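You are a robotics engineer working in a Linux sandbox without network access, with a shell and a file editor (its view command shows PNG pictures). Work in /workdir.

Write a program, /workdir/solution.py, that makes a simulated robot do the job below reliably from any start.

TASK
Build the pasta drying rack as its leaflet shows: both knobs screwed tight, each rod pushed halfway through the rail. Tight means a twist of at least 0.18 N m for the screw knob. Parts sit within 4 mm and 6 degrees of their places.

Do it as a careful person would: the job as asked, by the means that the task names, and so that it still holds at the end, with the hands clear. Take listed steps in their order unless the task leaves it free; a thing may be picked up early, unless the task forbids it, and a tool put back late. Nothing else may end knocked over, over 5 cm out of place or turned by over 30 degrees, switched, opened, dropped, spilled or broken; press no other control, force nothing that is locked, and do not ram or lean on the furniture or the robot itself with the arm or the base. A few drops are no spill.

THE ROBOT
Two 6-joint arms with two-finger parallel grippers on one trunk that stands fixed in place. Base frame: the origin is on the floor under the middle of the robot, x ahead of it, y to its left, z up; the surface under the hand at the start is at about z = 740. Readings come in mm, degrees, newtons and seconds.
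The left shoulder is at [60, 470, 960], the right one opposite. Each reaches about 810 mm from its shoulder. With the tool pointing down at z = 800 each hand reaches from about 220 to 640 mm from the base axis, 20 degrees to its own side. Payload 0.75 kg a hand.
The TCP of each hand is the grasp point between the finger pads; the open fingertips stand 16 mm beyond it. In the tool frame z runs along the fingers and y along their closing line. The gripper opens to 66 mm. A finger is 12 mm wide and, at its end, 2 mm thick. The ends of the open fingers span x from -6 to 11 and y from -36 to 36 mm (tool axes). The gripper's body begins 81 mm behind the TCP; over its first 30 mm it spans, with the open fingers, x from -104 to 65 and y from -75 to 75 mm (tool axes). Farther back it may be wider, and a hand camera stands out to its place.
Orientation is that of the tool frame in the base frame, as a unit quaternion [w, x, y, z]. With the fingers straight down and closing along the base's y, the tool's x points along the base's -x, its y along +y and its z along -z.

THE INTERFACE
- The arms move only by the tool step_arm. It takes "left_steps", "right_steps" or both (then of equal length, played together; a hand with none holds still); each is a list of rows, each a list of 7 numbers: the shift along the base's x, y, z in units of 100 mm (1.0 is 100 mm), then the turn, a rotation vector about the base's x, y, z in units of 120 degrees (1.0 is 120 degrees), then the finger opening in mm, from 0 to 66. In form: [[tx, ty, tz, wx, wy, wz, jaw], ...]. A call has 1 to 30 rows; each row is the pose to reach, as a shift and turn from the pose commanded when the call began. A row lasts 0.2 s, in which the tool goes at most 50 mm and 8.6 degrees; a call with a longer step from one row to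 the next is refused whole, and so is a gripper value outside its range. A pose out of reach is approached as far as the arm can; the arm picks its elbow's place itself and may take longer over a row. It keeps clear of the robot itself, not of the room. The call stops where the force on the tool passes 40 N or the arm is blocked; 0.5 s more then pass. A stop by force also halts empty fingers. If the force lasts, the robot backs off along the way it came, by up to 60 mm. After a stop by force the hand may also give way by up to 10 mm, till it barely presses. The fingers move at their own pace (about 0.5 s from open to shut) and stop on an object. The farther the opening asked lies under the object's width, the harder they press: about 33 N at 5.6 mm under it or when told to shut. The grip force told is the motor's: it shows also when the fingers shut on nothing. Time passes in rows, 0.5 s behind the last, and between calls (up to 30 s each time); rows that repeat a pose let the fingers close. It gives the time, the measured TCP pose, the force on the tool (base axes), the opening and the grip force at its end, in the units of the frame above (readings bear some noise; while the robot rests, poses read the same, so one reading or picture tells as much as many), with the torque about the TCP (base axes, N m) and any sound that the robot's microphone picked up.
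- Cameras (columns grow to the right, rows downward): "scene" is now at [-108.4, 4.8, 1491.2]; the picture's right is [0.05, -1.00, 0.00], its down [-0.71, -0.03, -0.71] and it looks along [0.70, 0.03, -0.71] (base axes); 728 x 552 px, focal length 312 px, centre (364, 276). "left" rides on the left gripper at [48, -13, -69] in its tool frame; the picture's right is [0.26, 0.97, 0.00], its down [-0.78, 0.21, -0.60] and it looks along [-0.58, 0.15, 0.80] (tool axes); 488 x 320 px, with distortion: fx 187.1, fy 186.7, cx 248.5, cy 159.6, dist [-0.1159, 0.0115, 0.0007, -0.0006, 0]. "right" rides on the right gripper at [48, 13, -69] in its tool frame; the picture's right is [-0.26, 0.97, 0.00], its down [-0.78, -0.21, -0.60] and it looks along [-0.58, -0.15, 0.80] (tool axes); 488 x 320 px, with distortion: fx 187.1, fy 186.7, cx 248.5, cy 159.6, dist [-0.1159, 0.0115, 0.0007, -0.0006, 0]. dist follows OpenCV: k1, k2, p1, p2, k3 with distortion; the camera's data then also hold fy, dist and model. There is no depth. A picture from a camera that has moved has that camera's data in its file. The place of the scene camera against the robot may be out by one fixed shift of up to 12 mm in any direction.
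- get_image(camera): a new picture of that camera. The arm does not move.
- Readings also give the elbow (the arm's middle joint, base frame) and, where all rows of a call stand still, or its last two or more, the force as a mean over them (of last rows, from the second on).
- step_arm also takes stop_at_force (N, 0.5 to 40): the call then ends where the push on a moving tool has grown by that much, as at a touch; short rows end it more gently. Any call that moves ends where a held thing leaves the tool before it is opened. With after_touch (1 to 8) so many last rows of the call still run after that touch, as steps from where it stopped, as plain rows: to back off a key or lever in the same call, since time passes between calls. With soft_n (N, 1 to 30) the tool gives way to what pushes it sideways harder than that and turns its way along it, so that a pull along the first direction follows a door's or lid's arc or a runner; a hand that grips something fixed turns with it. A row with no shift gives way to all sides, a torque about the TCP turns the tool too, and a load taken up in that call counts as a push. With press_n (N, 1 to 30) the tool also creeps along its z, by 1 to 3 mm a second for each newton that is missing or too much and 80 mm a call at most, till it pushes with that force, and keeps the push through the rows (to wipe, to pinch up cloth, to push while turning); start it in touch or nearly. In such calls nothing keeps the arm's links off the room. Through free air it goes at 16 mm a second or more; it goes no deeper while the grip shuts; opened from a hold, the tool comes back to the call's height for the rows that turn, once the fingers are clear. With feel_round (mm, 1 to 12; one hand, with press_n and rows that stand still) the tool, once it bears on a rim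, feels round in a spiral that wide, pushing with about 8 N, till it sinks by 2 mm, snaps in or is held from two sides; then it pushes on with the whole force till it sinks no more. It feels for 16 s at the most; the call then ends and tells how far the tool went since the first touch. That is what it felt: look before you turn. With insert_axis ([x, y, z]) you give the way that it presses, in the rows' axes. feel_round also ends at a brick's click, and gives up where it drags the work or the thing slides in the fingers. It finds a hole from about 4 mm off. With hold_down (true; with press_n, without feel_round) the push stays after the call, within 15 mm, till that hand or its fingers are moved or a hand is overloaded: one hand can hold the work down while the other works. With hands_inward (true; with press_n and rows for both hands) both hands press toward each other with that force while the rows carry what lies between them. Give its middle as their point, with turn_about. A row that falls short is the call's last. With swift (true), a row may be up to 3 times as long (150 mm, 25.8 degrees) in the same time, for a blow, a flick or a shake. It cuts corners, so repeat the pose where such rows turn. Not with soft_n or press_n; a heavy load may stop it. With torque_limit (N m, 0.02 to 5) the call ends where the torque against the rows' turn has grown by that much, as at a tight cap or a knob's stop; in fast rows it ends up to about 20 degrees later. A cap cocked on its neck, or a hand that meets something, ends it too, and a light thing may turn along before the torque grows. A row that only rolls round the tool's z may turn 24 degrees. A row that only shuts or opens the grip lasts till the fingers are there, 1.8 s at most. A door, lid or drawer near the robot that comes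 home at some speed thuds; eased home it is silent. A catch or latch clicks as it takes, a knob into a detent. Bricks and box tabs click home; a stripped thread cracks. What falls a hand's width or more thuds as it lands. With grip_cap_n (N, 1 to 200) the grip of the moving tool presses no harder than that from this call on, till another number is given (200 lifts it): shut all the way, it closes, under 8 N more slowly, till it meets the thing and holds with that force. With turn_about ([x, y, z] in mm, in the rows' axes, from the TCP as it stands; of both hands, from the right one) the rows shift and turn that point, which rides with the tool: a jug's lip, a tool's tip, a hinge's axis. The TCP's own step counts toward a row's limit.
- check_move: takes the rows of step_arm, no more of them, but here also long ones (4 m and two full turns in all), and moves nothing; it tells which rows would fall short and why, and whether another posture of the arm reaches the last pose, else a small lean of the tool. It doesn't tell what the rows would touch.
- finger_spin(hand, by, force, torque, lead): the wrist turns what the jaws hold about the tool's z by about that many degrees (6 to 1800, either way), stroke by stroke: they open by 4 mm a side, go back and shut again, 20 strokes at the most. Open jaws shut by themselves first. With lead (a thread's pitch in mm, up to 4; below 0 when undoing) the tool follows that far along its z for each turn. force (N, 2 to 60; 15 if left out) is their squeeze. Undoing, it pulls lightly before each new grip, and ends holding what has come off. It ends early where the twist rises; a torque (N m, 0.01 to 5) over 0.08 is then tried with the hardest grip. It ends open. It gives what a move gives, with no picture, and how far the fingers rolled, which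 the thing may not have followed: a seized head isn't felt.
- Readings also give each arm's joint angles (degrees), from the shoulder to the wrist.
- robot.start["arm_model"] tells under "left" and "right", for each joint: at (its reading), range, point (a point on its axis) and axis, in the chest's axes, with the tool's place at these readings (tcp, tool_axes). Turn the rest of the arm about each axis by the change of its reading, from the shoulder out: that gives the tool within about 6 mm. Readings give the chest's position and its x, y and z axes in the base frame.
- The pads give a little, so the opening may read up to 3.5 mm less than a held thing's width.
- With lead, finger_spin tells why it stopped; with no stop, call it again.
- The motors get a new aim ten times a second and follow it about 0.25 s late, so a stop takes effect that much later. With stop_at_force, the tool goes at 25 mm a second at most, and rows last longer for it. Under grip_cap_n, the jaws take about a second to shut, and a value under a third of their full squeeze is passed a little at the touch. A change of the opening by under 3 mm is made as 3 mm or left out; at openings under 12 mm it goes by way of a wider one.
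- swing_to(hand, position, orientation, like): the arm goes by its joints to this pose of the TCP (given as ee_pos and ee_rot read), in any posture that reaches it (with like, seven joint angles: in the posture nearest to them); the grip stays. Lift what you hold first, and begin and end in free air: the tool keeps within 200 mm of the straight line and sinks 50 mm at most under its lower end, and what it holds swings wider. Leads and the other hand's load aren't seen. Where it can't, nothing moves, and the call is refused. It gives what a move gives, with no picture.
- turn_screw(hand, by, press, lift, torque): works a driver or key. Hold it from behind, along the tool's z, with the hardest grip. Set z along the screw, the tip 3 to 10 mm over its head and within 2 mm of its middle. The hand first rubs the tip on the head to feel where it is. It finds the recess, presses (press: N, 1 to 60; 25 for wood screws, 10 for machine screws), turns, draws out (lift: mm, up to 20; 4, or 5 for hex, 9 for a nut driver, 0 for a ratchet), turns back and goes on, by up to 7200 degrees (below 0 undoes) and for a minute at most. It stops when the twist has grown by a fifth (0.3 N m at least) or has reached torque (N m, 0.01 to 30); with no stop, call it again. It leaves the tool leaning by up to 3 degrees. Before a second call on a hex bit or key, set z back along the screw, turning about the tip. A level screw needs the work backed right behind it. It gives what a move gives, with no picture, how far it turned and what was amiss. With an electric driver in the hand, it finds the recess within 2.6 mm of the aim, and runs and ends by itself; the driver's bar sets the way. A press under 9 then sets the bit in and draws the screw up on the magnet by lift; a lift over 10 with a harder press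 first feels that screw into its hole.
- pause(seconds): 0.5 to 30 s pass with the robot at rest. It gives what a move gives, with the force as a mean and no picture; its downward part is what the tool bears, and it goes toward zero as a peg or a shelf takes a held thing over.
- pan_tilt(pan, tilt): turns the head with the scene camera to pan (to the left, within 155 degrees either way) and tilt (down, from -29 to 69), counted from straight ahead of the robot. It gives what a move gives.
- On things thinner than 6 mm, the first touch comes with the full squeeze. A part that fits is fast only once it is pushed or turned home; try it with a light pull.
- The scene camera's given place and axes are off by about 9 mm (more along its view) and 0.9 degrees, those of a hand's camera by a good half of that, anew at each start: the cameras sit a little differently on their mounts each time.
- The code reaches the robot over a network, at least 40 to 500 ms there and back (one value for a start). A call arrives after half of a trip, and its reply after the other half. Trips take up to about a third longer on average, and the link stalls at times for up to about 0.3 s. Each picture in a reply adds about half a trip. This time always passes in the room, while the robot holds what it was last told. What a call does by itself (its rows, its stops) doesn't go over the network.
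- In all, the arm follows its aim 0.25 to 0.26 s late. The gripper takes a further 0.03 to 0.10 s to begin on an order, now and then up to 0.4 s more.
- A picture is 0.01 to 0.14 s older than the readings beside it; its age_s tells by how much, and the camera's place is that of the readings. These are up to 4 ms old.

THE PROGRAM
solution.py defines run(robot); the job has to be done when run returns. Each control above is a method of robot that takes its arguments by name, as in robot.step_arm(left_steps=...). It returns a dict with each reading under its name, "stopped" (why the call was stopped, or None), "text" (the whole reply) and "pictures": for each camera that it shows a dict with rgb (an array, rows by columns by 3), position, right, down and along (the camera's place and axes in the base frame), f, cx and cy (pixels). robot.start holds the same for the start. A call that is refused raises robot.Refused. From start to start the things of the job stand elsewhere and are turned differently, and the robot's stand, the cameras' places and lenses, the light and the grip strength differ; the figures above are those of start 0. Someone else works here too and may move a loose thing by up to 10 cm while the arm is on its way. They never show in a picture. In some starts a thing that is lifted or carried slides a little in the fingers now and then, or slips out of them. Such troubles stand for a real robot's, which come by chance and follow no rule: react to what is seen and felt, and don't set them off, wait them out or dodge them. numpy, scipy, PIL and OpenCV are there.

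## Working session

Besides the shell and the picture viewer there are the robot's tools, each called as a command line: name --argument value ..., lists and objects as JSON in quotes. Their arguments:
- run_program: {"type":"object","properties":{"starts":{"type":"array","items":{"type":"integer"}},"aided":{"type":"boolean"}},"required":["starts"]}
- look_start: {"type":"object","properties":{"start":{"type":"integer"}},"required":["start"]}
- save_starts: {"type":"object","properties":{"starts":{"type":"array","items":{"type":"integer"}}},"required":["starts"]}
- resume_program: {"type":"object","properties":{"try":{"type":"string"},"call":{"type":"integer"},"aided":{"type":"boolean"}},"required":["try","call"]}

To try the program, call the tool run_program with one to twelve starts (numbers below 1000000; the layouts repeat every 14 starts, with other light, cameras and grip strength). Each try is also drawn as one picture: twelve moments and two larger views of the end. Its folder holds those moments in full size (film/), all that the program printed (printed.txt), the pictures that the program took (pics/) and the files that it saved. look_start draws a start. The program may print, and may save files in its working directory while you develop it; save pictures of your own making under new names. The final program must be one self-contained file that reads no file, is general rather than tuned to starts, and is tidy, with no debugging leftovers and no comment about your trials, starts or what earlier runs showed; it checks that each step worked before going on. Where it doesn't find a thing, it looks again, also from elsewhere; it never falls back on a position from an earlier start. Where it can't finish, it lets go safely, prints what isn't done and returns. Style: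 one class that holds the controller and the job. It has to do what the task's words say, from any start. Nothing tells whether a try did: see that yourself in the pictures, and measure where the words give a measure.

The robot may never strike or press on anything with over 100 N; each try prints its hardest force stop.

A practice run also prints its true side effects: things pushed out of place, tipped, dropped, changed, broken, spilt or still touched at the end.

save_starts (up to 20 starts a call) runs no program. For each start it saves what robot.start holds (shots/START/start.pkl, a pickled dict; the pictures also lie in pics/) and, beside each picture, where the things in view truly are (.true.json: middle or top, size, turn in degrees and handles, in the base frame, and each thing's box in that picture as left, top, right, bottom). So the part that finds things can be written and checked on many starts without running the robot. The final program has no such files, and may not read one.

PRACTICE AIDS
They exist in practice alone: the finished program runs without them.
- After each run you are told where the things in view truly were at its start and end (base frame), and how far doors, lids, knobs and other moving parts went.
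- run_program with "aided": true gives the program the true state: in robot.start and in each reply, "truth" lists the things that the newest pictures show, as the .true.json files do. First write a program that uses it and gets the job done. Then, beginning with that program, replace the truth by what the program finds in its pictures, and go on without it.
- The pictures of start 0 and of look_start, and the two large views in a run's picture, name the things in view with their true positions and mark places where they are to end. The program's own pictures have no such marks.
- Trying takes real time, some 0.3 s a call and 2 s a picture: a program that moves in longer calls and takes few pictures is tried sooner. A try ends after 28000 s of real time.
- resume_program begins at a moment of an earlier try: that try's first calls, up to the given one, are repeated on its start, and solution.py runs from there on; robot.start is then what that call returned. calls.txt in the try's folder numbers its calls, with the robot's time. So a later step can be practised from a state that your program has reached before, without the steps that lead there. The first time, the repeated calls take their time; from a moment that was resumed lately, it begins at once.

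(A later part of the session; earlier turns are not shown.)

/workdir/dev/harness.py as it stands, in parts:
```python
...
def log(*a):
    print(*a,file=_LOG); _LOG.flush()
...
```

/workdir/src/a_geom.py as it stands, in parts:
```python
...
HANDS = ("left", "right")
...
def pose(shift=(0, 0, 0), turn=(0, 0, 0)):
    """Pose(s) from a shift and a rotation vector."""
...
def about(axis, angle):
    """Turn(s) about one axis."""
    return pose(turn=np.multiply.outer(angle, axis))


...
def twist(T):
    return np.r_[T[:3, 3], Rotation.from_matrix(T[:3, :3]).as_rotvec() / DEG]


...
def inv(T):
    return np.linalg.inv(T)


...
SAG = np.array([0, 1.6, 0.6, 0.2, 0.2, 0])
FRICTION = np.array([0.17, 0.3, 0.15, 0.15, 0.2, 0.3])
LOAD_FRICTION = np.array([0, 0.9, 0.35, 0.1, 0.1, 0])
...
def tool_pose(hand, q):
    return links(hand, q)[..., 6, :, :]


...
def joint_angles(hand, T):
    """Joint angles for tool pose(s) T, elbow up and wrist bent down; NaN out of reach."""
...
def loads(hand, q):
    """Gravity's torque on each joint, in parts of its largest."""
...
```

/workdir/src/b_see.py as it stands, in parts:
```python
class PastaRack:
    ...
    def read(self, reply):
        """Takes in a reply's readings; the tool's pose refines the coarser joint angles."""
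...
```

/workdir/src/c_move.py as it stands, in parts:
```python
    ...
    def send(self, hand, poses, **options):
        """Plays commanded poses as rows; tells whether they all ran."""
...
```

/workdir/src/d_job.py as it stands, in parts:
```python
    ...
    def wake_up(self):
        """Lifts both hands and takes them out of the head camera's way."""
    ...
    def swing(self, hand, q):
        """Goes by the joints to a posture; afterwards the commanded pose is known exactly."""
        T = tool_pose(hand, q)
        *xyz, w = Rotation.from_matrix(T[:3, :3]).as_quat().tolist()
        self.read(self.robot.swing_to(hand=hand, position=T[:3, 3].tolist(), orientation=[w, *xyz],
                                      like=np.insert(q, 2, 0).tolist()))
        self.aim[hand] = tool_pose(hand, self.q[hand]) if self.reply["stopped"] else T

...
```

```bash
cd /workdir; cat src/c_move.py src/d_job.py
```

```text
    # ------------------------------------------------------------ moving

    def reach(self, hand, T):
        """The readings at which the tool truly has the pose(s) T; NaN where it can't."""
        stand = self.nodes[hand + " stand"].T @ pose(-SHOULDER[hand])
        true = joint_angles(hand, inv(stand) @ T @ inv(self.nodes[hand].T))
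        q = 2 * true - self.true_angles(hand, np.nan_to_num(true))
        within = ((q > JOINT_RANGE[:, 0]) & (q < JOINT_RANGE[:, 1])).all(-1, keepdims=True)
        return np.where(within, q, np.nan)

    def load(self, hand):
        """Balls that cover what a hand holds, in its tool frame."""
        for name in self.parts():
            node = self.nodes[name]
            if node.parent == hand:
                balls = SHAPES[node.kind].balls
                return np.c_[carry(node.T, balls[:, :3]), balls[:, 3]]
        return None

    def arm(self, hand, q=None):
        return self.balls(hand, q, load=self.load(hand)).reshape(-1, 4)

    def obstacles(self, hand, ignore=()):
        names = [n for n in self.parts() if n not in ignore and not (hand and self.nodes[n].parent == hand)]
        return self.boxes(names) + [box for n, box in self.fixtures.items() if n not in ignore]

    def clearance(self, hand, q, boxes, other=None, opening=None, load=None):
        """The free space round an arm at joint angles q. Its body also stays above low clutter."""
        balls = self.balls(hand, q, opening, load)[..., 5:, :]
        centres, radii = balls[..., :3], balls[..., 3]
        free = centres[..., 2] - TABLE - np.where(radii >= 20, 30, -8)
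        for T, half in boxes:
            outside = np.abs((centres - T[:3, 3]) @ T[:3, :3]) - half
            free = np.minimum(free, np.linalg.norm(np.maximum(outside, 0), axis=-1))
        if other is not None:
            squared = (centres**2).sum(-1)[..., None] - 2 * centres @ other[:, :3].T + (other[:, :3]**2).sum(-1)
            free = np.minimum(free, (np.sqrt(np.abs(squared)) - other[:, 3]).min(-1) - 12)
        return (free - radii).min(-1)

    def strain(self, hand, poses, opening, ignore=()):
        """How awkward each of these tool poses is; infinite out of reach or without room."""
        q = self.reach(hand, poses)
        cost, ok = np.full(poses.shape[:-2], np.inf), ~np.isnan(q[..., 0])
        q = q[ok]
        if len(q):
            boxes = self.obstacles(hand, ignore)
            free = np.concatenate([self.clearance(hand, some, boxes, None, opening)
                                   for some in np.array_split(q, len(q) // 500 + 1)])
            limit = np.minimum(q - JOINT_RANGE[:, 0], JOINT_RANGE[:, 1] - q)
            cost[ok] = np.where(free < -1, np.inf, (np.maximum(1 - limit / [20, 10, 35, 20, 25, 20], 0)**2).sum(1) * 4
                                + (q[:, 3] / 90)**2 + np.maximum(1 - free / 6, 0))
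        return cost

    @staticmethod
    def effort(dq):
        """Roughly the seconds that a change of the joint angles takes."""
        return np.linalg.norm(dq * [1, 1, 0.8, 0.9, 0.9, 0.9], axis=-1) / 35

    def route(self, hand, goal, ignore=()):
        """A path of joint angles to the goal that keeps clear of everything, or None."""
        start = self.q[hand]
        scene = (self.obstacles(hand, ignore), self.arm(OTHER[hand]), self.jaw[hand] or None, self.load(hand))
        ends = self.clearance(hand, np.array([start, goal]), *scene)
        options = [np.array([start, goal])]
        for size in self.rng.uniform(0.1, 1, 400)**1.5:
            at = [[0.5], [0, 1], [0.2, 0.8], [0], [1]][self.rng.integers(5)]
            lift = np.array([0, -35, -12, 0, 0, 0]) * self.rng.uniform(0.3, 1.3, 6)
            via = start + np.outer(at, goal - start)
            via += size * (lift + self.rng.normal(size=via.shape) * [14, 8, 14, 12, 15, 15])
            options.append(np.vstack([start, np.clip(via, *JOINT_RANGE.T), goal]))
        for corners in sorted(options, key=lambda c: self.effort(np.diff(c, axis=0)).sum()):
            path = np.vstack([np.linspace(a, b, int(self.effort(b - a) / 0.07) + 2)[1:]
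                              for a, b in zip(corners, corners[1:])])
            gone = np.cumsum(self.effort(np.diff(path, axis=0, prepend=start[None])))
            need = np.minimum(25, np.minimum(ends[0] + 25 * gone, ends[1] + 25 * (gone[-1] - gone))) - 4
            if all((self.clearance(hand, path[k], *scene) >= need[k]).all()
                   for k in (np.s_[::4], np.s_[:])):
                return path
        return None

    def lag(self, hand, q, heading):
        """How far the soft joints rest from their aim, having last moved in these directions."""
        load = loads(hand, q)
        return (SAG * load - (2 * heading - 1) * (FRICTION + LOAD_FRICTION * np.abs(load))
                + self.trim[hand][heading, np.arange(6)])

    def send(self, hand, poses, **options):
        """Plays commanded poses as rows; tells whether they all ran."""
        while len(poses):
            start = self.aim[hand]
            turns = Rotation.from_matrix(poses[:30, :3, :3] @ start[:3, :3].T).as_rotvec() / DEG
            n = np.r_[np.linalg.norm(turns, axis=1) > 160, True].argmax()
            rows = np.c_[(poses[:n, :3, 3] - start[:3, 3]) / 100, turns[:n] / 120, np.full(n, self.jaw[hand])]
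            self.read(self.robot.step_arm(**{hand + "_steps": rows.tolist()}, **options))
            self.aim[hand], poses = poses[n - 1], poses[n:]
            if self.reply["stopped"]:
                self.aim[hand] = tool_pose(hand, self.q[hand])
                return False
        return True

    def drive(self, hand, path, pace=44.0, push=None):
        """Follows joint angles at a pace (mm a row), aiming ahead of the joints' friction.

        A move in touch with something is given a push: the force that the tool is to exert.
        """
        heading, passed, aims = self.heading[hand], self.q[hand], []
        for q in path:
            turned = np.abs(q - passed) > [0.06, 0.12, 0.15, 0.2, 0.2, 0.2]
            heading, passed = np.where(turned, q > passed, heading), np.where(turned, q, passed)
            aims.append(q - self.lag(hand, q, heading))
            if push is not None:
                F = links(hand, q)
                torque = np.r_[push, DEG * np.cross(F[6, :3, 3], push)] @ joint_twists(hand, F)
                aims[-1] += torque / DEG / 1000 / STIFFNESS
        self.heading[hand] = heading
        aims, wanted = tool_pose(hand, np.array(aims)), tool_pose(hand, np.vstack([self.q[hand], path]))
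        rows, last, mark = [], self.aim[hand], 0
        for k, aim in enumerate(aims):
            if k + 1 < len(aims):
                distance, angle = gap(last, aims[k + 1])
                if distance < 46 and angle < 8 and gap(wanted[mark], wanted[k + 2])[0] < pace:
                    continue
            d = twist(inv(last) @ aim)
            n = int(max(np.linalg.norm(d[:3]) / 46, np.linalg.norm(d[3:]) / 8)) + 1
            rows += list(last @ nudge(np.outer(np.arange(1, n + 1) / n, d)))
            last, mark = aim, k + 1
        if not self.send(hand, np.array(rows + [last])):
            return False
        if push is None:
            self.trim[hand][heading, np.arange(6)] += 0.6 * np.clip(self.q[hand] - path[-1], -1, 1)
        return True

    def travel(self, hand, goal, ignore=()):
        """Goes to joint angles by a free path, sending the other arm home if it is in the way."""
        if np.isnan(goal[0]):
            raise Setback(f"the {hand} arm does not reach")
        crowded = self.clearance(hand, goal, [], self.arm(OTHER[hand]) + [0, 0, 0, 50]) < self.clearance(hand, goal, []).clip(None, 0)
        path = None if crowded else self.route(hand, goal, ignore)
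        if path is None:
            self.go_home(OTHER[hand])
            path = self.route(hand, goal, ignore)
        if path is None or not self.drive(hand, path):
            raise Setback(f"the {hand} arm found no free way")

    def go_home(self, hand):
        path = self.route(hand, HOME)
        if path is None or not self.drive(hand, path):
            raise Setback(f"the {hand} arm found no free way home")

    def glide(self, hand, goal, pace=10.0, push=None):
        """Moves the tool in a straight line to a true pose."""
        start = self.where(hand)
        d = twist(inv(start) @ goal)
        n = int(max(np.linalg.norm(d[:3]) / min(pace, 10), np.linalg.norm(d[3:]) / 2)) + 1
        path = self.reach(hand, start @ nudge(np.outer(np.arange(1, n + 1) / n, d)))
        path = path[~np.isnan(path[:, 0])]
        return len(path) > 0 and self.drive(hand, path, pace, push)

    def settle(self, hand, goal, within=(1.0, 1.0, 2.0), tries=4):
        """Corrects the tool's pose till it is so near the goal along the base's axes."""
        for _ in range(tries):
            T = self.where(hand)
            if (np.abs(goal[:3, 3] - T[:3, 3]) < within).all() and gap(T, goal)[1] < 0.8:
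                return
            self.glide(hand, goal)

    def set_jaw(self, hand, opening):
        self.jaw[hand] = opening
        self.send(hand, np.array([self.aim[hand]]))

    def viewpoints(self, hand, points, distance, elevation, margin, weights=1.0, ignore=(), claimed=None):
        """Random free postures for looking at points, and the share of them that each one shows."""
        n, centre = 1500, points.mean(0)
        R = (about(Z, self.rng.uniform(-180, 180, n)) @ about(Y, 90 + self.rng.uniform(*elevation, n))
             @ about(Z, self.rng.uniform(-180, 180, n)))
        sight = about(Y, -self.rng.uniform(8, 28, n))[:, :3, 2] * self.rng.uniform(*distance, (n, 1))
        mount = self.nodes[hand + " camera"].T
        q = self.reach(hand, pose(centre) @ R @ pose(-sight - mount[:3, 3]))
        q = q[~np.isnan(q[:, 0])]
        q = q[np.argsort(self.effort(q - self.q[hand]))][:250]
        q = q[self.clearance(hand, q, self.obstacles(hand), self.arm(OTHER[hand], claimed), OPEN) > margin][:120]
        boxes = self.boxes([n for n in self.parts() if n not in ignore])
        other, shares = self.balls(OTHER[hand]), []
        for T, balls in zip(self.true_links(hand, q)[:, 6] @ mount, self.balls(hand, q, OPEN)):
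            shown = in_picture(self.lens[hand], carry(inv(T), points), 20)
            shown &= ~hidden(points, T[:3, 3], boxes, np.vstack([balls, other]))
            shares.append(np.average(shown, weights=weights * np.ones(len(points))))
        return q, np.array(shares)

    def visit(self, hand, q, scores):
        """Goes to the best of these postures that there is a way to."""
        for k in np.argsort(-scores)[:4]:
            path = self.route(hand, q[k])
            if path is not None:
                return self.drive(hand, path)
        return False

    # ------------------------------------------------------------ getting to know the scene

    def wake_up(self):
        """Lifts both hands and takes them out of the head camera's way."""
        for hand in HANDS:
            self.aim[hand] = tool_pose(hand, self.q[hand])
            rise = np.linspace(0, max(1, 1080 - self.aim[hand][2, 3]), 5)[1:]
            self.send(hand, pose(np.outer(rise, Z)) @ self.aim[hand])
        for hand in HANDS:
            self.swing(hand, HOME)
        self.read(self.robot.pan_tilt(pan=4, tilt=50))

    def swing(self, hand, q):
        """Goes by the joints to a posture; afterwards the commanded pose is known exactly."""
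        T = tool_pose(hand, q)
        *xyz, w = Rotation.from_matrix(T[:3, :3]).as_quat().tolist()
        self.read(self.robot.swing_to(hand=hand, position=T[:3, 3].tolist(), orientation=[w, *xyz],
                                      like=np.insert(q, 2, 0).tolist()))
        self.aim[hand] = tool_pose(hand, self.q[hand]) if self.reply["stopped"] else T

    def enter(self, kind, views, lies):
        """Searches pictures, the last one the newest, for the parts of a kind that are still missing."""
        missing = [n for n in (f"{kind} {k + 1}" for k in range(SHAPES[kind].count)) if n not in self.parts()]
        for name, T in zip(missing, self.search(kind, views, len(missing), lies) if missing else []):
            level = 0.5 if kind == "rod" else 0.05
            fit = self.fit(views[-1], kind, T, self.resting(T, 3, level), self.boxes(self.parts(), 1.5))
            clear = fit.share > 0.6 and fit.matched >= 20
            self.add(name, None, T, self.resting(T, 20 if clear else 5, level), kind)
            if clear:
                self.fuse(name, "shot", inv(views[-1].T) @ fit.about, fit.information, fit.gradient)
                views[-1].T = self.where("shot")

    def fence(self):
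        """Shuts off the room beside and behind the parts, where the wall and other things stand."""
        points = np.vstack([[[500, 480, 0]]] + [carry(self.where(n), SHAPES[self.nodes[n].kind].inside) for n in self.parts()])
        self.fixtures["wall"] = (pose((400, points[:, 1].max() + 290, 1200)), np.array([900, 200, 500]))
        for y in (-500, 500):
            far = points[points[:, 1] * y > -25000, 0].max(initial=600)
            self.fixtures[f"back {y}"] = (pose((far + 255, y, TABLE)), np.array([200, 500, 290]))

    def place_rest(self):
        """Enters the bars of the rest that the rods lie on."""
        rods = np.array([self.where(n) for n in self.parts("rod")])
        yaw = np.angle(((rods[:, 0, 0] + 1j * rods[:, 1, 0])**2).sum(), deg=True) / 2
        T = pose([*rods[:, :2, 3].mean(0), TABLE], yaw * Z)
        for s in (-1, 1):
            self.fixtures[f"rest, comb {s}"] = (T @ pose((70 * s, 0, 9)), np.array([7, 110, 9]))
            self.fixtures[f"rest, side {s}"] = (T @ pose((0, 108 * s, 4)), np.array([76, 3, 4]))

    def tour(self, hand, points, weights, distance, stops, visited):
        """Looks at points from postures that differ much, which calibrates the arm."""
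        views = []
        for _ in range(stops):
            q, shares = self.viewpoints(hand, points, distance, (40, 90), 35, weights)
            novelty = np.min([self.effort(q - old) for old in visited], 0)
            if self.visit(hand, q, shares + 0.2 * np.minimum(novelty, 2.5) - 0.03 * self.effort(q - self.q[hand])):
                visited.append(self.q[hand])
                views.append(self.look(hand))
        return views

    def survey(self):
        """Finds all the parts, and calibrates arms and cameras on them."""
        self.fence()
        self.fixtures["unknown"] = (pose((600, 0, TABLE)), np.array([400, 1000, 250]))
        self.enter("base", [self.photo("scene")], SHAPES["base"].lies)
        views, visited = [], {hand: [HOME] for hand in HANDS}
        for hand in HANDS:
            self.look(hand, [])
            base = carry(self.where("base 1"), SHAPES["base"].inside) + 15 * Z
            table = lattice(np.arange(300, 750, 80), SIDE[hand] * np.arange(80, 500, 80), [TABLE + 20])
            weights = np.r_[np.full(len(base), 2), np.ones(len(table))]
            views += self.tour(hand, np.vstack([base, table]), weights, (380, 520), 2, visited[hand])
            self.go_home(hand)
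        views.append(self.look("scene"))
        for kind in SHAPES:
            self.enter(kind, views, SHAPES[kind].lies[:1])
            if kind == "rod" and self.parts("rod"):
                self.place_rest()
        del self.fixtures["unknown"]
        self.fence()
        for hand in HANDS:
            points = carry(self.where("base 1"), SHAPES["base"].inside) + 15 * Z
            self.tour(hand, points, 1.0, (220, 340), 3, visited[hand])
            self.go_home(hand)
```

```bash
cd /workdir; cat src/e_base.py src/f_hand.py src/z_run.py; cat dev/harness.py dev/build.py dev/e1.py dev/lg.sh
```

```text
    # ------------------------------------------------------------ making room for the work

    def room(self, ignore):
        """A function that tells how far places on the table (x + iy) are from anything on it."""
        cells = lattice(np.arange(100, 900, 4), np.arange(-500, 600, 4), [TABLE + 5])
        taken = np.zeros(len(cells), bool)
        for T, half in self.obstacles(None, ignore):
            local = np.abs((cells - T[:3, 3]) @ T[:3, :3])
            taken |= (local < half + 2 + 200 * (np.abs(T[2, :3]) > 0.9)).all(1)
        field = 4 * cv2.distanceTransform((~taken).reshape(275, 200).astype(np.uint8), cv2.DIST_L2, 5)
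        return lambda z: field[np.clip((z.imag + 502) // 4, 0, 274).astype(int),
                               np.clip((z.real - 98) // 4, 0, 199).astype(int)]

    def drag_plans(self, ignore):
        """Ways to drag the base to where both arms can work, the best first.

        A stroke moves one socket; the base follows like a trailer. Each plan is a cost and a list
        of strokes, and each stroke is the socket and the poses (centre, direction) it leads through.
        """
        room, T = self.room(ignore), self.where("base 1")
        posts = np.array([complex(*self.where(n)[:2, 3]) for n in self.parts("post")])
        discs = np.array([-100, -50, 0, 50, 100, 145 + 45j, 145 - 45j, -145 + 45j, -145 - 45j])
        radii = np.array([58] * 5 + [12] * 4)
        ends = np.repeat([-1, 1], 16)[:, None]
        pull = np.tile(np.exp(2j * np.pi * (np.arange(16) + 1e-4) / 16), 2)[:, None]
        bend = ends * pull.imag / (SOCKET_X + TRAIL)
        spin = np.exp(1j * bend * np.arange(20, 221, 20))
        shift = (pull.real / (1j * bend) + ends * TRAIL) * (spin - 1)

        def space(z, u):
            return (room(z[..., None] + u[..., None] * discs) - radii).min(-1)

        def unfit(z, u):
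            skew = np.angle(-u * u, deg=True) / 2 - BENCH_SKEW
            return (((z - BENCH).real / 20)**2 + ((z - BENCH).imag / 25)**2 + (skew / 7)**2
                    + (np.maximum(35 - space(z, u), 0) / 15)**2)

        z, u = np.array([complex(*T[:2, 3])]), np.array([complex(*T[:2, 0])])
        cost, trails, plans = np.zeros(1), [[]], [(unfit(z, u)[0], [])]
        for _ in range(6):
            zs, us = z[:, None, None] + u[:, None, None] * shift, u[:, None, None] * spin
            free = space(zs, us) > np.minimum(space(z, u) - 3, 14)[:, None, None]
            sockets = np.concatenate([zs[..., :1] * 0 + (z[:, None, None] + u[:, None, None] * ends * SOCKET_X),
                                      zs + us * ends * SOCKET_X], -1)
            roomy = (np.abs(sockets[..., None] - posts) > 90).all(-1)
            near = [np.cumprod(roomy & (np.abs(sockets - complex(*SHOULDER[h][:2])) < 700), -1) for h in HANDS]
            options = np.argwhere(np.cumprod(free, -1) * np.maximum(*near)[..., 1:])
            i, j, k = options.T
            spent = cost[i] + 2 + (k + 1) * (0.05 + 0.15 * np.maximum(-ends * pull.real, 0)[j, 0])
            z, u = zs[i, j, k], us[i, j, k]
            total = spent + unfit(z, u)
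            order = np.argsort(total)
            cell = z.real // 16 + 100 * (z.imag // 16) + 1e4 * (np.angle(u * u, deg=True) // 14)
            first = np.sort(np.unique(cell[order], return_index=True)[1])
            keep = order[np.r_[first[:300], self.rng.permutation(first[300:])[:900]].astype(int)]
            trails = [trails[a] + [(ends[b, 0], zs[a, b, :c + 1].copy(), us[a, b, :c + 1].copy())]
                      for a, b, c in options[keep]]
            plans += zip(total[keep], trails[:60])
            z, u, cost = z[keep], u[keep], spent[keep]
            if not len(keep) or cost.min() + 2 > min(plan[0] for plan in plans):
                break
        return sorted(plans, key=lambda plan: plan[0])

    # ------------------------------------------------------------ handling parts

    def choose(self, name, hands, hold, places, stand_off, place_costs=0.0):
        """The best hand, grip and place for taking a part to one of these places, or None."""
        options, tools = [], self.where(name) @ hold.grips
        for hand in hands:
            pick = 1 + tools[:, 2, 2] + sum(self.strain(hand, tools @ pose(-back * Z), hold.opening) for back in (0, 40))
            good = [k for k in np.argsort(pick)[:30] if pick[k] < np.inf]
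            ends = places[:, None] @ hold.grips[good]
            total = pick[good] + np.reshape(place_costs, (-1, 1))
            total = total + sum(self.strain(hand, T, hold.opening, [name]) for T in (ends, pose(stand_off) @ ends))
            if np.isfinite(total).any():
                place, k = np.unravel_index(total.argmin(), total.shape)
                options.append(SimpleNamespace(cost=total.min(), name=name, hand=hand, hold=hold,
                                               grip=hold.grips[good[k]], place=place))
        return min(options, key=lambda option: option.cost, default=None)

    def loosen(self, name, covariance):
        slot = self.nodes[name].slot
        self.P[slot, slot] += covariance

    def landmarks(self, name):
        """The parts that fix the camera's pose, and last the one that is looked for."""
        return [n for n in self.parts() if n != name and self.nodes[n].kind in ("base", "rail", "post")
                and self.nodes[n].parent not in HANDS] + [name]

    def sight(self, hand, name, slack):
        """Looks at a loose part, which may have been shifted by about so much."""
        self.loosen(name, self.resting(self.where(name), slack))
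        fit = self.look(hand, self.landmarks(name)).fits[name]
        return fit.seen

    def take(self, plan):
        """Closes the hand on a part, after two looks at it from near by."""
        name, hand = plan.name, plan.hand

        def goal(back):
            return self.where(name) @ plan.grip @ pose(-back * Z)

        self.jaw[hand] = OPEN
        hovers = np.array([goal(back) for back in (80, 60, 40)])
        self.travel(hand, self.reach(hand, hovers[(self.strain(hand, hovers, OPEN) + [0, 1, 2]).argmin()]))
        if not self.sight(hand, name, 3):
            raise Setback(f"the {name} is not where it was")
        self.jaw[hand] = plan.hold.opening
        self.glide(hand, goal(32), 20)
        self.sight(hand, name, 0.3)
        self.glide(hand, goal(16))
        self.settle(hand, goal(16), (1.2, 1.2, 4))
        if not self.glide(hand, goal(0), 6):
            raise Setback(f"the hand met something on its way to the {name}")
        self.settle(hand, goal(0), (1.5, 1.5, 2))
        self.set_jaw(hand, 0)
        if abs(self.opening[hand] - plan.hold.width + 1) > 4:
            self.let_go(hand, plan.hold.opening)
            raise Setback(f"the hand missed the {name}")
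        return plan.grip @ nudge(twist(inv(goal(0)) @ self.where(hand)) * [1, 0, 1, 0, 1, 0])

    def fetch(self, plan):
        """Takes a part and lifts it."""
        grip = self.take(plan)
        self.add(plan.name, plan.hand, inv(grip), np.zeros(6), self.nodes[plan.name].kind)
        self.glide(plan.hand, pose(15 * Z) @ self.where(plan.hand), 6)
        self.glide(plan.hand, pose(35 * Z) @ self.where(plan.hand), 15)
        self.check_grip(plan.name)

    def check_grip(self, name, slack=2.5):
        """Sees how a part now sits in the hand."""
        node = self.nodes[name]
        A = adjoint(inv(node.T) @ pose(PAD))
        self.loosen(name, A @ np.diag(np.square(np.array([1, 0.3, 1, 0.6, 1.5, 0.6]) * slack)) @ A.T)
        if self.opening[node.parent] < 2.5 or not self.look(node.parent, self.landmarks(name)).fits[name].seen:
            raise Setback(f"the {name} has slipped")

    def let_go(self, hand, opening, back=45):
        self.set_jaw(hand, opening)
        self.glide(hand, self.where(hand) @ pose(-20 * Z), 7)
        self.glide(hand, self.where(hand) @ pose((20 - back) * Z), 15)

    def set_down(self, plan, place):
        """Stands the held part on the table."""
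        name, hand = plan.name, plan.hand

        def goal(height):
            return pose(height * Z) @ place @ inv(self.nodes[name].T)

        self.travel(hand, self.reach(hand, goal(45)))
        self.check_grip(name)
        self.glide(hand, goal(10))
        self.glide(hand, goal(-1.5), 4, push=-1.0 * Z)
        T = pose([*self.where(name)[:2, 3] - place[:2, 3], 0]) @ place
        self.add(name, None, T, self.resting(T, 2), self.nodes[name].kind)
        self.let_go(hand, plan.hold.opening, 60)
        if not self.sight(hand, name, 1):
            raise Setback(f"the {name} does not stand where it was put")

    def relocate(self, name, wish):
        """Moves a part to a free spot of the table; wish gives a cost for each place."""
        shape, room = SHAPES[self.nodes[name].kind], self.room([name])
        spots = self.rng.uniform([240, -300, TABLE], [620, 350, TABLE], (1500, 3))
        places = pose(spots, self.rng.uniform(-180, 180, (1500, 1)) * Z) @ shape.lies[0]
        free = room(carry(places, shape.inside) @ [1, 1j, 0]).min(1)
        places, free = places[free > 35][:250], free[free > 35][:250]
        costs = wish(places) + np.maximum(1 - free / 90, 0) * 2 + np.linalg.norm(places[:, :3, 3] - self.where(name)[:3, 3], axis=1) / 600
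        best = np.argsort(costs)[:60]
        plan = self.choose(name, HANDS, shape.holds[-1], places[best], 45 * Z, costs[best])
        if plan is None:
            raise Setback(f"the {name} can't be moved")
        self.fetch(plan)
        self.set_down(plan, places[best[plan.place]])

    def within_reach(self, hands, places):
        """A cost for places, by how far they lie from the nearest of these hands' best ground."""
        return np.min([((np.linalg.norm(places[:, :2, 3] - SHOULDER[h][:2], axis=1) - 430) / 90)**2 for h in hands], 0)

    def drag(self, end, centres, directions):
        """Drags the base through these poses by one socket; tells whether a hand can do that."""
        hold, options = SHAPES["base"].holds[0], []
        track = pose(np.c_[centres.real, centres.imag, np.full(len(centres), TABLE)], np.outer(np.angle(directions, deg=True), Z))
        grips = pose(end * SOCKET_X * X) @ hold.grips
        for hand in HANDS:
            tools = self.where("base 1") @ grips
            cost = 1 + tools[:, 2, 2] + sum(self.strain(hand, tools @ pose(-back * Z), hold.opening) for back in (0, 40))
            cost = cost + 2 * self.strain(hand, track[:, None] @ grips, hold.opening, ["base 1"]).max(0)
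            cost[np.abs(np.diff(self.reach(hand, track[:, None] @ grips), axis=0)).max((0, 2), initial=0) > 40] = np.inf
            options.append(SimpleNamespace(cost=cost.min(), name="base 1", hand=hand, hold=hold, grip=grips[cost.argmin()]))
        plan = min(options, key=lambda option: option.cost)
        if plan.cost == np.inf:
            return False
        hand, grip = plan.hand, self.take(plan)
        way = np.concatenate([[self.where(hand)], track @ grip])
        path = self.reach(hand, way[1:])
        self.drive(hand, path[~np.isnan(path[:, 0])], 12, push=0 * Z)
        d = twist(self.where(hand) @ inv(grip))
        T = pose([d[0], d[1], TABLE], d[5] * Z)
        self.add("base 1", None, T, self.resting(T, 5), "base")
        self.let_go(hand, hold.opening, 70)
        self.look("scene", self.landmarks("base 1"))
        if not self.sight(hand, "base 1", 1):
            raise Setback("the base is not where it was dragged to")
        return True

    def move_base(self):
        """Drags the base to where both arms can work on it; knobs in its way are moved first."""
        knobs = self.parts("knob")
        for _ in range(12):
            plans, bold = self.drag_plans(["base 1"]), self.drag_plans(["base 1"] + knobs)
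            if bold[0][0] + 3 < plans[0][0]:
                swept = np.concatenate([(z[:, None] + u[:, None] * np.linspace(-110, 110, 6)).ravel() for _, z, u in bold[0][1]])

                def distance(places):
                    return np.abs(places[:, 0, 3, None] + 1j * places[:, 1, 3, None] - swept).min(1)

                name = min(knobs, key=lambda n: distance(self.where(n)[None])[0])
                self.relocate(name, lambda places: self.within_reach(HANDS, places) + np.maximum(120 - distance(places), 0))
                continue
            for _, strokes in plans[:40]:
                if not strokes:
                    return
                if self.drag(*strokes[0]):
                    break

    def run(self):
        self.wake_up()
        self.survey()


def run(robot):
    PastaRack(robot).run()

# ================= dev harness
import pickle as _pk, time as _time, base64 as _b64, traceback as _tb, copy as _copy
np.set_printoptions(suppress=True,linewidth=250,precision=1)
_LOG=open('log.txt','w')
def log(*a):
    print(*a,file=_LOG); _LOG.flush()
class _Robot:
    def __init__(s,r): s.r=r; s.n=_CALL0; s.start=r.start; s.Refused=r.Refused; s.truth=None; s.said=set()
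    def __getattr__(s,k):
        f=getattr(s.r,k)
        def g(**kw):
            s.n+=1; r=f(**kw)
            if k=='get_image': s.pic=r['pictures'][kw['camera']]; s.truth=r.get('truth')
            else:
                odd=[l for l in r['text'].split('\n') if not l.startswith(('time','left_','right_','chest','head','left joints','right joints'))]
                new=[l for l in odd if l not in s.said or 'so far' not in l]; s.said|=set(odd)
                if new: log(f'   #{s.n} {k} TEXT',new)
            return r
        return g
_SKIP=('robot','photos','moves')
class Dev(PastaRack):
    def state(s): return _pk.dumps({k:({a:b for a,b in v.items() if a not in('pictures','truth')} if k=='reply' else v) for k,v in s.__dict__.items() if k not in _SKIP})
    def mark(s,tag):
        log(f'== CHECKPOINT {tag} call {s.robot.n} t={s.reply["time"]}'); open(f'ck_{s.robot.n}.pkl','wb').write(s.state())
    def photo(s,camera):
        st=s.state(); v=super().photo(camera); v.camera=camera; v.n=s.robot.n
        pic=dict(s.robot.pic); pic['rgb']=cv2.imencode('.png',pic['rgb'])[1]
        _pk.dump(dict(camera=camera,state=st,pic=pic,truth=s.robot.truth),open(f'ph_{v.n:03d}.pkl','wb')); return v
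    def track(s,view,names):
        before={n:s.where(n) for n in names}; T0=view.T
        r=super().track(view,names); _pk.dump((view.T,view.balls,r),open(f'fit_{view.n:03d}.pkl','wb'))
        log(f' #{view.n} look {view.camera} dcam',twist(inv(T0)@view.T),' '.join(f"{n.replace(' ','')}:{x.matched}/{x.shown}{'w%d'%(100*x.wrong) if x.wrong>.05 else ''}{'' if x.seen else '!'}"+(f"({gap(before[n],s.where(n))[0]:.1f}mm,{gap(before[n],s.where(n))[1]:.1f}d)" if gap(before[n],s.where(n))[0]>.9 or gap(before[n],s.where(n))[1]>.9 and n[0]!='k' else '') for n,x in r.items() if x.shown and (x.seen or x.shown>14)))
        return r
    def drive(s,hand,path,*a,**k):
        q0=s.q[hand]; t0=s.reply['time']; r=super().drive(hand,path,*a,**k); q=s.q[hand]
        e=s.where(hand)[:3,3]-s.true_links(hand,path[-1])[6,:3,3]
        s.moves.append((hand,q0,path[-1],q,joint_angles(hand,s.aim[hand]),s.heading[hand].copy(),k.get('push',a[1] if len(a)>1 else None) is None,np.r_[s.reply[hand+'_wrist_force'],s.reply[hand+'_wrist_torque']]))
        log(f' #{s.robot.n} drive {hand} t={s.reply["time"]} ({s.reply["time"]-t0:.1f}) at',s.where(hand)[:3,3],'err',e,'dq',q-path[-1],'F',s.reply[hand+'_wrist_force'],'w',s.opening[hand],'' if r else 'STOPPED')
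        return r
    def search(s,kind,views,count,lies):
        t=_time.time(); r=super().search(kind,views,count,lies); log(f' search {kind} {len(r)}/{count} in {_time.time()-t:.1f}s',*[twist(T)[[0,1,2,5]] for T in r]); return r
def _wrap(name):
    f=getattr(PastaRack,name)
    def g(s,*a,**k):
        s.mark(name+' '+' '.join(x for x in a if isinstance(x,str))); return f(s,*a,**k)
    setattr(Dev,name,g)
for _n in _MARKS:
    if hasattr(PastaRack,_n): _wrap(_n)
def run(robot):
    t=_time.time(); r=_Robot(robot)
    if _STATE:
        d=Dev.__new__(Dev); d.__dict__.update(_pk.loads(_b64.b64decode(_STATE))); d.robot=r
    else: d=Dev(r)
    d.moves=[]
    try: _main(d)
    except Exception: log(_tb.format_exc()); print(_tb.format_exc()[-600:])
    d.mark('end'); _pk.dump(d.moves,open('moves.pkl','wb'))
    for n in d.parts(): log(n,twist(d.where(n)))
    print('real',round(_time.time()-t),'cpu',round(_time.process_time()))
# build.py [exp.py] [checkpoint.pkl]  -> solution.py with dev harness;  build.py final -> clean
import sys,glob,base64,os,re
R=os.path.dirname(os.path.abspath(__file__))+'/..'
src=''.join(open(f).read() for f in sorted(glob.glob(R+'/src/[a-z]_*.py')))
if sys.argv[1:]!=['final']:
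    exp=[a for a in sys.argv[1:] if a.endswith('.py')]; ck=[a for a in sys.argv[1:] if a.endswith('.pkl')]
    src+=f"\n_STATE={base64.b64encode(open(ck[0],'rb').read()) if ck else None!r}\n_CALL0={int(re.findall(r'ck_(\d+)',ck[0])[0]) if ck else 0}\n_MARKS='survey move_base drag fetch insert tighten relocate recover verify'.split()\n"
    src+=open(R+'/dev/harness.py').read()+(open(exp[0]).read() if exp else '\ndef _main(d): d.run()\n')
open(R+'/solution.py','w').write(src); compile(src,'s','exec')
def _main(d):
    d.wake_up(); d.survey(); d.move_base()
#!/bin/bash
# lg.sh run start from_call [to_call]
f=/workdir/runs/$(printf %03d $1)_start$2/log.txt
awk -v a=${3:-0} -v b=${4:-99999} '{ if (match($0,/#[0-9]+/)) n=substr($0,RSTART+1,RLENGTH-1)+0; if (n>=a && n<=b) print }' $f | grep -v '^\(rod\|post\|rail\|knob\|base\) [0-9] \[' | grep -v '^    \|^  File' | sed 's/  */ /g; s/\[ /[/g; s/ \]/]/g; s/-0\. /0 /g; s/\. / /g; s/\.\]/]/g'
```

View /workdir/start0/pics/000_scene.png

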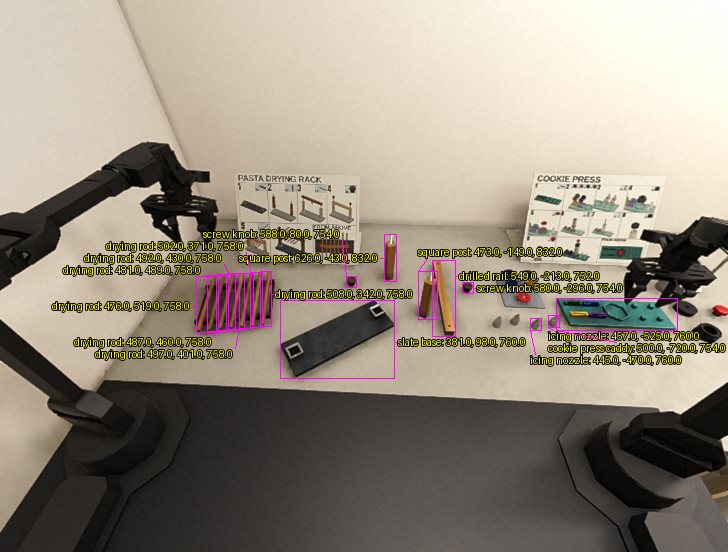

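```bash
cd /workdir; cat > dev/e2.py <<'EOF'
def _main(d):
    d.wake_up()
    np.set_printoptions(precision=2)
    hand='right'; q0=np.array([-35.,15,90,10,50,20]); rec=[]
    q0=joint_angles(hand,pose((380,-60,1020))@about(Z,50)@about(Y,150))
    log('q0',q0)
    for rep in range(2):
        d.swing(hand,q0)
        for k in range(36 if rep==0 else 10):
            s=1 if k%2 else -1
            qa=q0+s*np.array([1,2.5,1.2,1.2,1.2,1.2])
            qs=np.linspace(joint_angles(hand,d.aim[hand]),qa,4)[1:]
            d.send(hand,tool_pose(hand,np.vstack([qs,qa])))
            e=d.q[hand]-qa; rec.append(e)
            log(k,s,e,twist(inv(tool_pose(hand,qa))@tool_pose(hand,d.q[hand])))
    log('hold')
    for k in range(10):
        d.send(hand,np.array([d.aim[hand]])); log(k,d.q[hand]-qa)
    log('creep')
    for k in range(14):
        qa=qa+0.15; d.send(hand,tool_pose(hand,np.array([qa,qa]))); log(k,d.q[hand]-qa)
    _pk.dump(rec,open('rec.pkl','wb'))
EOF
python3 dev/build.py dev/e2.py
```

```text
(no output)
```

run_program --starts '[0]'

```text
start 0: the program ran to its end; ended at 96 s after 77 calls; force stops 0; side effects: none; picture: runs/010_start0/film.png
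truly, at the start (base frame, mm): slate base middle [381.0, 98.0, 760.0], turned 124.0 degrees; square post middle [473.0, -149.0, 832.0], turned -120.0 degrees; square post middle [626.0, -43.0, 832.0], turned -69.0 degrees; drilled rail middle [549.0, -213.0, 752.0], turned -179.0 degrees; drying rod middle [476.0, 519.0, 758.0], turned -80.0 degrees; drying rod middle [481.0, 489.0, 758.0], turned -80.0 degrees; drying rod middle [487.0, 460.0, 758.0], turned -80.0 degrees; drying rod middle [492.0, 430.0, 758.0], turned -80.0 degrees; drying rod middle [497.0, 401.0, 758.0], turned -80.0 degrees; drying rod middle [502.0, 371.0, 758.0], turned -80.0 degrees; drying rod middle [508.0, 342.0, 758.0], turned -80.0 degrees; screw knob middle [580.0, -296.0, 754.0], turned -12.0 degrees; screw knob middle [588.0, 80.0, 754.0], turned 60.0 degrees; icing nozzle middle [457.0, -525.0, 760.0], turned -90.0 degrees; cookie press caddy middle [500.0, -720.0, 754.0], turned -90.0 degrees; icing nozzle middle [445.0, -470.0, 760.0], turned -90.0 degrees
truly, at the end (base frame, mm): slate base middle [381.0, 98.0, 760.0], turned 124.0 degrees; square post middle [473.0, -149.0, 832.0], turned -120.0 degrees; square post middle [626.0, -43.0, 832.0], turned -69.0 degrees; drilled rail middle [549.0, -213.0, 752.0], turned -179.0 degrees; drying rod middle [476.0, 519.0, 758.0], turned -80.0 degrees; drying rod middle [481.0, 489.0, 758.0], turned -80.0 degrees; drying rod middle [487.0, 460.0, 758.0], turned -80.0 degrees; drying rod middle [492.0, 430.0, 758.0], turned -80.0 degrees; drying rod middle [497.0, 401.0, 758.0], turned -80.0 degrees; drying rod middle [502.0, 371.0, 758.0], turned -80.0 degrees; drying rod middle [508.0, 342.0, 758.0], turned -80.0 degrees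; screw knob middle [580.0, -296.0, 754.0], turned -12.0 degrees; screw knob middle [588.0, 80.0, 754.0], turned 60.0 degrees; icing nozzle middle [445.0, -360.0, 760.0], turned -90.0 degrees; icing nozzle middle [457.0, -415.0, 760.0], turned -90.0 degrees; rod rest middle [492.0, 432.0, 749.0], turned -80.0 degrees
real 86 cpu 1
```

```bash
cd /workdir; cat runs/010_start0/log.txt | sed 's/  */ /g' | cut -c1-130
```

```text
q0 [52.51 12.68 86.26 -1.61 51.09 3.19]
0 -1 [ 0. 2.4 0.51 0.14 0.4 -0.16] [14.77 1.14 21.82 -0.09 3.31 -0.18]
1 1 [-0.24 0. 0.2 0.22 -0.2 -0.56] [ 0.58 -1.55 0.88 -0.08 0.01 -0.21]
2 -1 [ 0.06 2.51 0.54 0.23 0.41 -0.07] [15.51 1.94 22.82 -0.18 3.46 -0.08]
3 1 [-0.13 0.19 -0.06 -0.19 0.02 -0.47] [ 0.14 -1.66 1.29 0.21 0.12 -0.48]
4 -1 [-0.06 2.51 0.6 0.33 0.39 -0.28] [15.89 1.13 23.09 -0.2 3.51 -0.13]
5 1 [-0.19 0.14 0.05 0.04 -0.2 -0.48] [ 0. -1.62 1.41 0.05 -0.01 -0.28]
6 -1 [ 0.02 2.44 0.74 0.42 0.41 -0.09] [16.63 2.06 23. -0.3 3.6 0.05]
7 1 [-0.22 0.18 0.03 0.21 -0.13 -0.29] [ 0.24 -1.39 1.6 -0.07 0.08 0.04]
8 -1 [-0.04 2.46 0.53 0.3 0.59 0.01] [15.82 1.19 22.36 -0.17 3.58 0.13]
9 1 [-0.07 0.04 0.12 -0.37 -0.01 0.12] [ 0.75 -1.72 0.85 0.34 0.12 -0.05]
10 -1 [0.08 2.34 0.69 0.22 0.58 0.31] [16.43 2.04 21.94 -0.17 3.61 0.27]
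11 1 [-0.17 0.18 -0.09 -0.28 0.19 -0.1 ] [ 0.56 -2.29 1.18 0.31 0.27 -0.12]
12 -1 [ 0.21 2.39 0.84 -0.16 0.22 0.45] [16.4 2.24 22.94 0.04 3.44 0.04]
13 1 [-0.15 0.11 0.04 -0.29 -0.19 -0.07] [-0.19 -2.08 1.09 0.28 -0.06 -0.12]
14 -1 [0.11 2.44 0.65 0.11 0.49 0.32] [16.24 2.1 22.62 -0.11 3.58 0.18]
15 1 [-0.19 0.27 -0.07 -0.08 0.01 -0.18] [ 0.32 -1.99 1.98 0.16 0.2 -0.06]
16 -1 [-0.07 2.4 0.74 0.33 0.3 0.03] [16.06 1.02 22.71 -0.19 3.45 0.19]
17 1 [-0.34 0.16 0.05 0.03 -0.09 -0.37] [ 0.36 -3. 1.53 0.13 0.11 -0.04]
18 -1 [0.06 2.32 1.03 0.11 0.2 0.23] [17.4 1.6 23.08 -0.09 3.55 0.14]
19 1 [-0.22 0.08 0.12 -0.1 -0.2 -0.19] [ 0.2 -2.27 1.13 0.17 -0.02 -0.04]
20 -1 [ 0.2 2.31 0.84 -0.16 0.11 0.44] [15.68 2.2 22.33 0.04 3.25 0.04]
21 1 [-0.16 0.01 0.37 -0.17 -0.38 -0.08] [ 1.04 -1.95 1.6 0.2 -0.02 -0.05]
22 -1 [ 0.27 2.61 0.39 -0.19 0.58 0.51] [15.4 2.71 23. 0.04 3.56 0.04]
23 1 [-0.11 0.13 -0.06 0.02 -0.09 -0.17] [-0.34 -0.9 0.83 0.03 -0.02 -0.06]
24 -1 [0.1 2.61 0.45 0.1 0.62 0.21] [16.01 1.94 23.31 -0.09 3.68 0.09]
25 1 [-0.24 0.02 0.31 0.01 -0.21 -0.28] [ 1.3 -2.16 1.48 0.1 0.12 -0.06]
26 -1 [-0.02 2.5 0.53 0.43 0.58 0.03] [15.99 1.68 22.71 -0.28 3.62 0.22]
27 1 [-0.22 0.11 0.13 -0.01 -0.2 -0.19] [ 0.39 -2. 1.47 0.1 0.03 -0. ]
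28 -1 [ 0.26 2.32 0.85 -0.29 0.42 0.52] [16.86 2.36 22.34 0.11 3.57 -0.02]
29 1 [-0.29 0.23 -0.14 0.04 0.12 -0.28] [ 0.11 -2.54 1.36 0.11 0.21 0.01]
30 -1 [0.06 2.33 0.7 0.23 0.59 0.23] [16.48 1.84 21.91 -0.16 3.62 0.21]
31 1 [-0.05 0.14 0.22 -0.28 -0.01 0.04] [ 1.84 -1.31 2.11 0.26 0.34 -0.09]
32 -1 [0. 2.46 0.73 0.22 0.39 0.13] [16.59 1.4 23.14 -0.14 3.59 0.16]
33 1 [-0.19 0.02 0.14 -0.19 -0.09 -0.09] [ 0.52 -2.26 0.74 0.23 0.05 -0.03]
34 -1 [0.1 2.38 0.77 0.31 0.38 0.22] [16.43 2.54 22.58 -0.26 3.53 0.22]
35 1 [-0.08 0.1 0.23 -0.37 -0.08 0.04] [ 1.44 -1.87 1.79 0.34 0.22 -0.12]
0 -1 [ 0.22 2.55 0.61 -0.27 0.28 0.51] [15.64 2.1 23.43 0.12 3.42 0.03]
1 1 [-0.21 -0.01 0.35 -0.09 -0.39 -0.1 ] [ 0.82 -2.17 1.38 0.15 -0.06 0.03]
2 -1 [0.17 2.44 0.65 0.01 0.52 0.32] [16.31 2.36 22.6 -0.06 3.6 0.06]
3 1 [-0.16 0.12 -0.09 0. -0.01 -0.1 ] [-0.32 -1.39 0.62 0.07 0.02 0.05]
4 -1 [-0.02 2.53 0.4 0.4 0.56 0.11] [15.18 1.68 22.53 -0.26 3.51 0.28]
5 1 [-0.13 0.13 0.35 -0.19 -0.1 -0.07] [ 2.33 -1.87 2.53 0.23 0.37 -0.06]
6 -1 [ 0.21 2.31 0.94 -0.07 0.22 0.41] [16.7 2.46 22.6 -0.03 3.45 0.07]
7 1 [-0.08 0.11 0.23 -0.27 -0.29 0.02] [ 0.81 -1.48 1.86 0.25 0.03 -0.08]
8 -1 [0.17 2.38 0.83 0.2 0.3 0.42] [16.57 2.87 22.79 -0.21 3.51 0.3 ]
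9 1 [ 0.02 0.24 -0.05 -0.07 -0.1 0.1 ] [ 0.1 -0.01 1.75 0.06 0.08 0.04]
hold
0 [ 0.02 0.23 0.02 0.05 -0.11 0.04]
1 [-0.01 0.21 0.06 0.04 -0.08 0.04]
2 [-0.01 0.22 0.08 0.04 -0.07 0.04]
3 [-0.01 0.22 0.11 0.04 -0.03 0.04]
4 [ 0.01 0.26 0.12 0.04 -0.03 0.04]
5 [ 0.01 0.3 0.12 0.04 -0.01 0.04]
6 [0. 0.31 0.13 0.04 0. 0.04]
7 [-0. 0.32 0.15 0.04 0.01 0.04]
8 [-0. 0.34 0.15 0.04 0. 0.04]
9 [-0.03 0.34 0.21 0.11 -0.02 0.01]
creep
0 [-0.13 0.29 0.08 -0.03 0.03 -0.05]
1 [ 0.03 0.22 0.05 -0.39 -0.08 0.1 ]
2 [-0.05 0.27 -0.05 -0.32 0.04 -0.02]
3 [-0.14 0.27 -0.13 -0.21 0.28 -0.19]
4 [-0.07 0.18 0.04 0.25 0.08 -0.24]
5 [-0.09 0.07 0.21 0.11 -0.11 -0.28]
6 [-0.15 0.23 0.08 0.16 0.16 -0.44]
7 [-0.08 0.28 0.16 -0.08 0. -0.28]
8 [-0.17 0.12 0.41 -0.01 -0.25 -0.42]
9 [-0.22 0.34 0.24 0.01 0.2 -0.57]
10 [-0.1 0.23 0.08 -0.11 0.08 0.09]
11 [ 0.05 0.21 0.02 -0.4 -0.11 0.22]
12 [-0.05 0.18 -0.04 -0.33 -0.06 0.08]
13 [-0.11 0.25 0.04 -0.28 -0.11 0.02]
== CHECKPOINT end call 77 t=96.4
```

```bash
cd /workdir; cat dev/fr.py; cat > dev/t22.py <<'EOF'
import pickle,sys,numpy as np
np.set_printoptions(precision=1,suppress=True,linewidth=200)
sys.path.insert(0,'dev')
exec(open('src/a_geom.py').read())
for r in sys.argv[1:]:
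    M=pickle.load(open(f'runs/{r}/moves.pkl','rb'))
    print(r)
    for hand in HANDS:
      for k,(h,q0,goal,q,aim,head,free,F) in enumerate(M):
        if h!=hand: continue
        load=loads(h,q); m=SAG*load-(2*head-1)*(FRICTION+LOAD_FRICTION*np.abs(load))
        r_=q-aim-m
        if np.abs(r_).max()>0.8: print(k,h[0],q.round(),'res',r_,'head',head,'dq',(q-q0).round(1),free)
EOF
python3 dev/t22.py 009_start0 009_start5 009_start13 | cut -c1-170
```

```text
from off import *
import sys
M=[]
for f in sorted(glob.glob(D+'/../runs/*/moves.pkl')):
    if int(f.split('/')[-2][:3])>=int(sys.argv[1]): M+=[(f.split('/')[-2],)+m for m in pickle.load(open(f,'rb')) if len(m)>7]
print(len(M))
run=np.array([m[0] for m in M]); hand=np.array([m[1] for m in M]); q0,goal,q,aim,head=(np.array([m[k] for m in M]) for k in (2,3,4,5,6)); free=np.array([m[7] for m in M]); W=np.array([m[8] for m in M])
ok=np.abs(q-goal).max(1)<6; L=np.array([loads(h,x) for h,x in zip(hand,q)]); e=q-aim
tau=np.array([np.r_[w[:3],DEG*(np.cross(links(h,x)[6,:3,3],w[:3])+1000*w[3:])]@joint_twists(h,links(h,x))/DEG/1000 for h,x,w in zip(hand,q,W)])

if len(sys.argv)<3:
    ims=[]
    for row in range(3):
        for j in range(6):
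            x=L[:,j] if j not in (0,5) else q[:,j]; a,b=[(x,e[:,j]),(e[:,j],tau[:,j]),(x,tau[:,j])][row]
            ims.append(scatter([(a[k],b[k],c) for hd,fr,c in ((0,1,(0,0,255)),(1,1,(255,0,0)),(0,0,(0,200,255)),(1,0,(255,180,0))) for k in [ok&(head[:,j]==hd)&(free==fr)]],f'J{j+1} '+['e vs load','tau vs e','tau vs load'][row]))
    grid(ims,6,'m.png')
009_start0
009_start5
1 l [ 39.  27.  31.  17.  96. 129.] res [ 0.4  1.3 -2.3 -0.1  0.9  0.8] head [0 1 0 1 1 1] dq [ -4.4  19.8 -46.1   3.4  22.3  34.9] True
47 l [ 53.  31. 102.   2.  45.  64.] res [ 0.6  0.3  0.1  0.8 -0.3 -1.1] head [0 0 1 0 0 0] dq [-10.4  -6.8  13.2   0.8  -6.6 -27. ] False
18 r [52. 53. 56. -6. 68. 80.] res [ 0.   0.8 -0.7 -0.1  0.4 -0. ] head [0 0 1 0 0 1] dq [-0.3 -0.  -0.   0.1 -0.   0.4] True
20 r [ 68.  47.  72.  -9.  62. 100.] res [-2.4  0.6  0.2 -1.8 -0.3  0.4] head [1 0 1 0 0 1] dq [16.4 -7.5 15.1 -2.9 -4.3 20.3] False
23 r [ 10. -20.  90.   0.  90.  -0.] res [-0.4  0.9 -0.6  0.4  0.1 -0.6] head [0 0 1 1 1 0] dq [ -62.3  -59.9   20.7    6.1   19.6 -100. ] True
33 r [ 39.  49.  52.   8.  70. -18.] res [ 0.2 -0.4  1.1 -0.3 -0.8  0. ] head [1 1 0 1 0 0] dq [ 29.3  68.7 -38.2   7.8 -19.7 -17.8] True
35 r [ 39.  57.  48.   9.  66. -19.] res [ 0.1  0.3 -1.3 -0.   0.1 -0.2] head [1 1 0 1 0 0] dq [ 0.3  2.  -1.4 -0.  -1.6 -0. ] True
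39 r [ 42.  26. 114.  -3.  31.  33.] res [-0.3  0.9 -0.4 -0.2 -0.5 -0.2] head [1 0 1 0 0 1] dq [  2.4 -33.6  66.7 -11.6 -33.2  51.9] False
009_start13
11 r [26. 42. 49. 30. 78. 29.] res [-0.2  0.4 -0.8  0.2  0.5 -0.1] head [0 1 0 1 1 1] dq [-2.   3.3 -4.2 18.1  3.5 80.8] True
```

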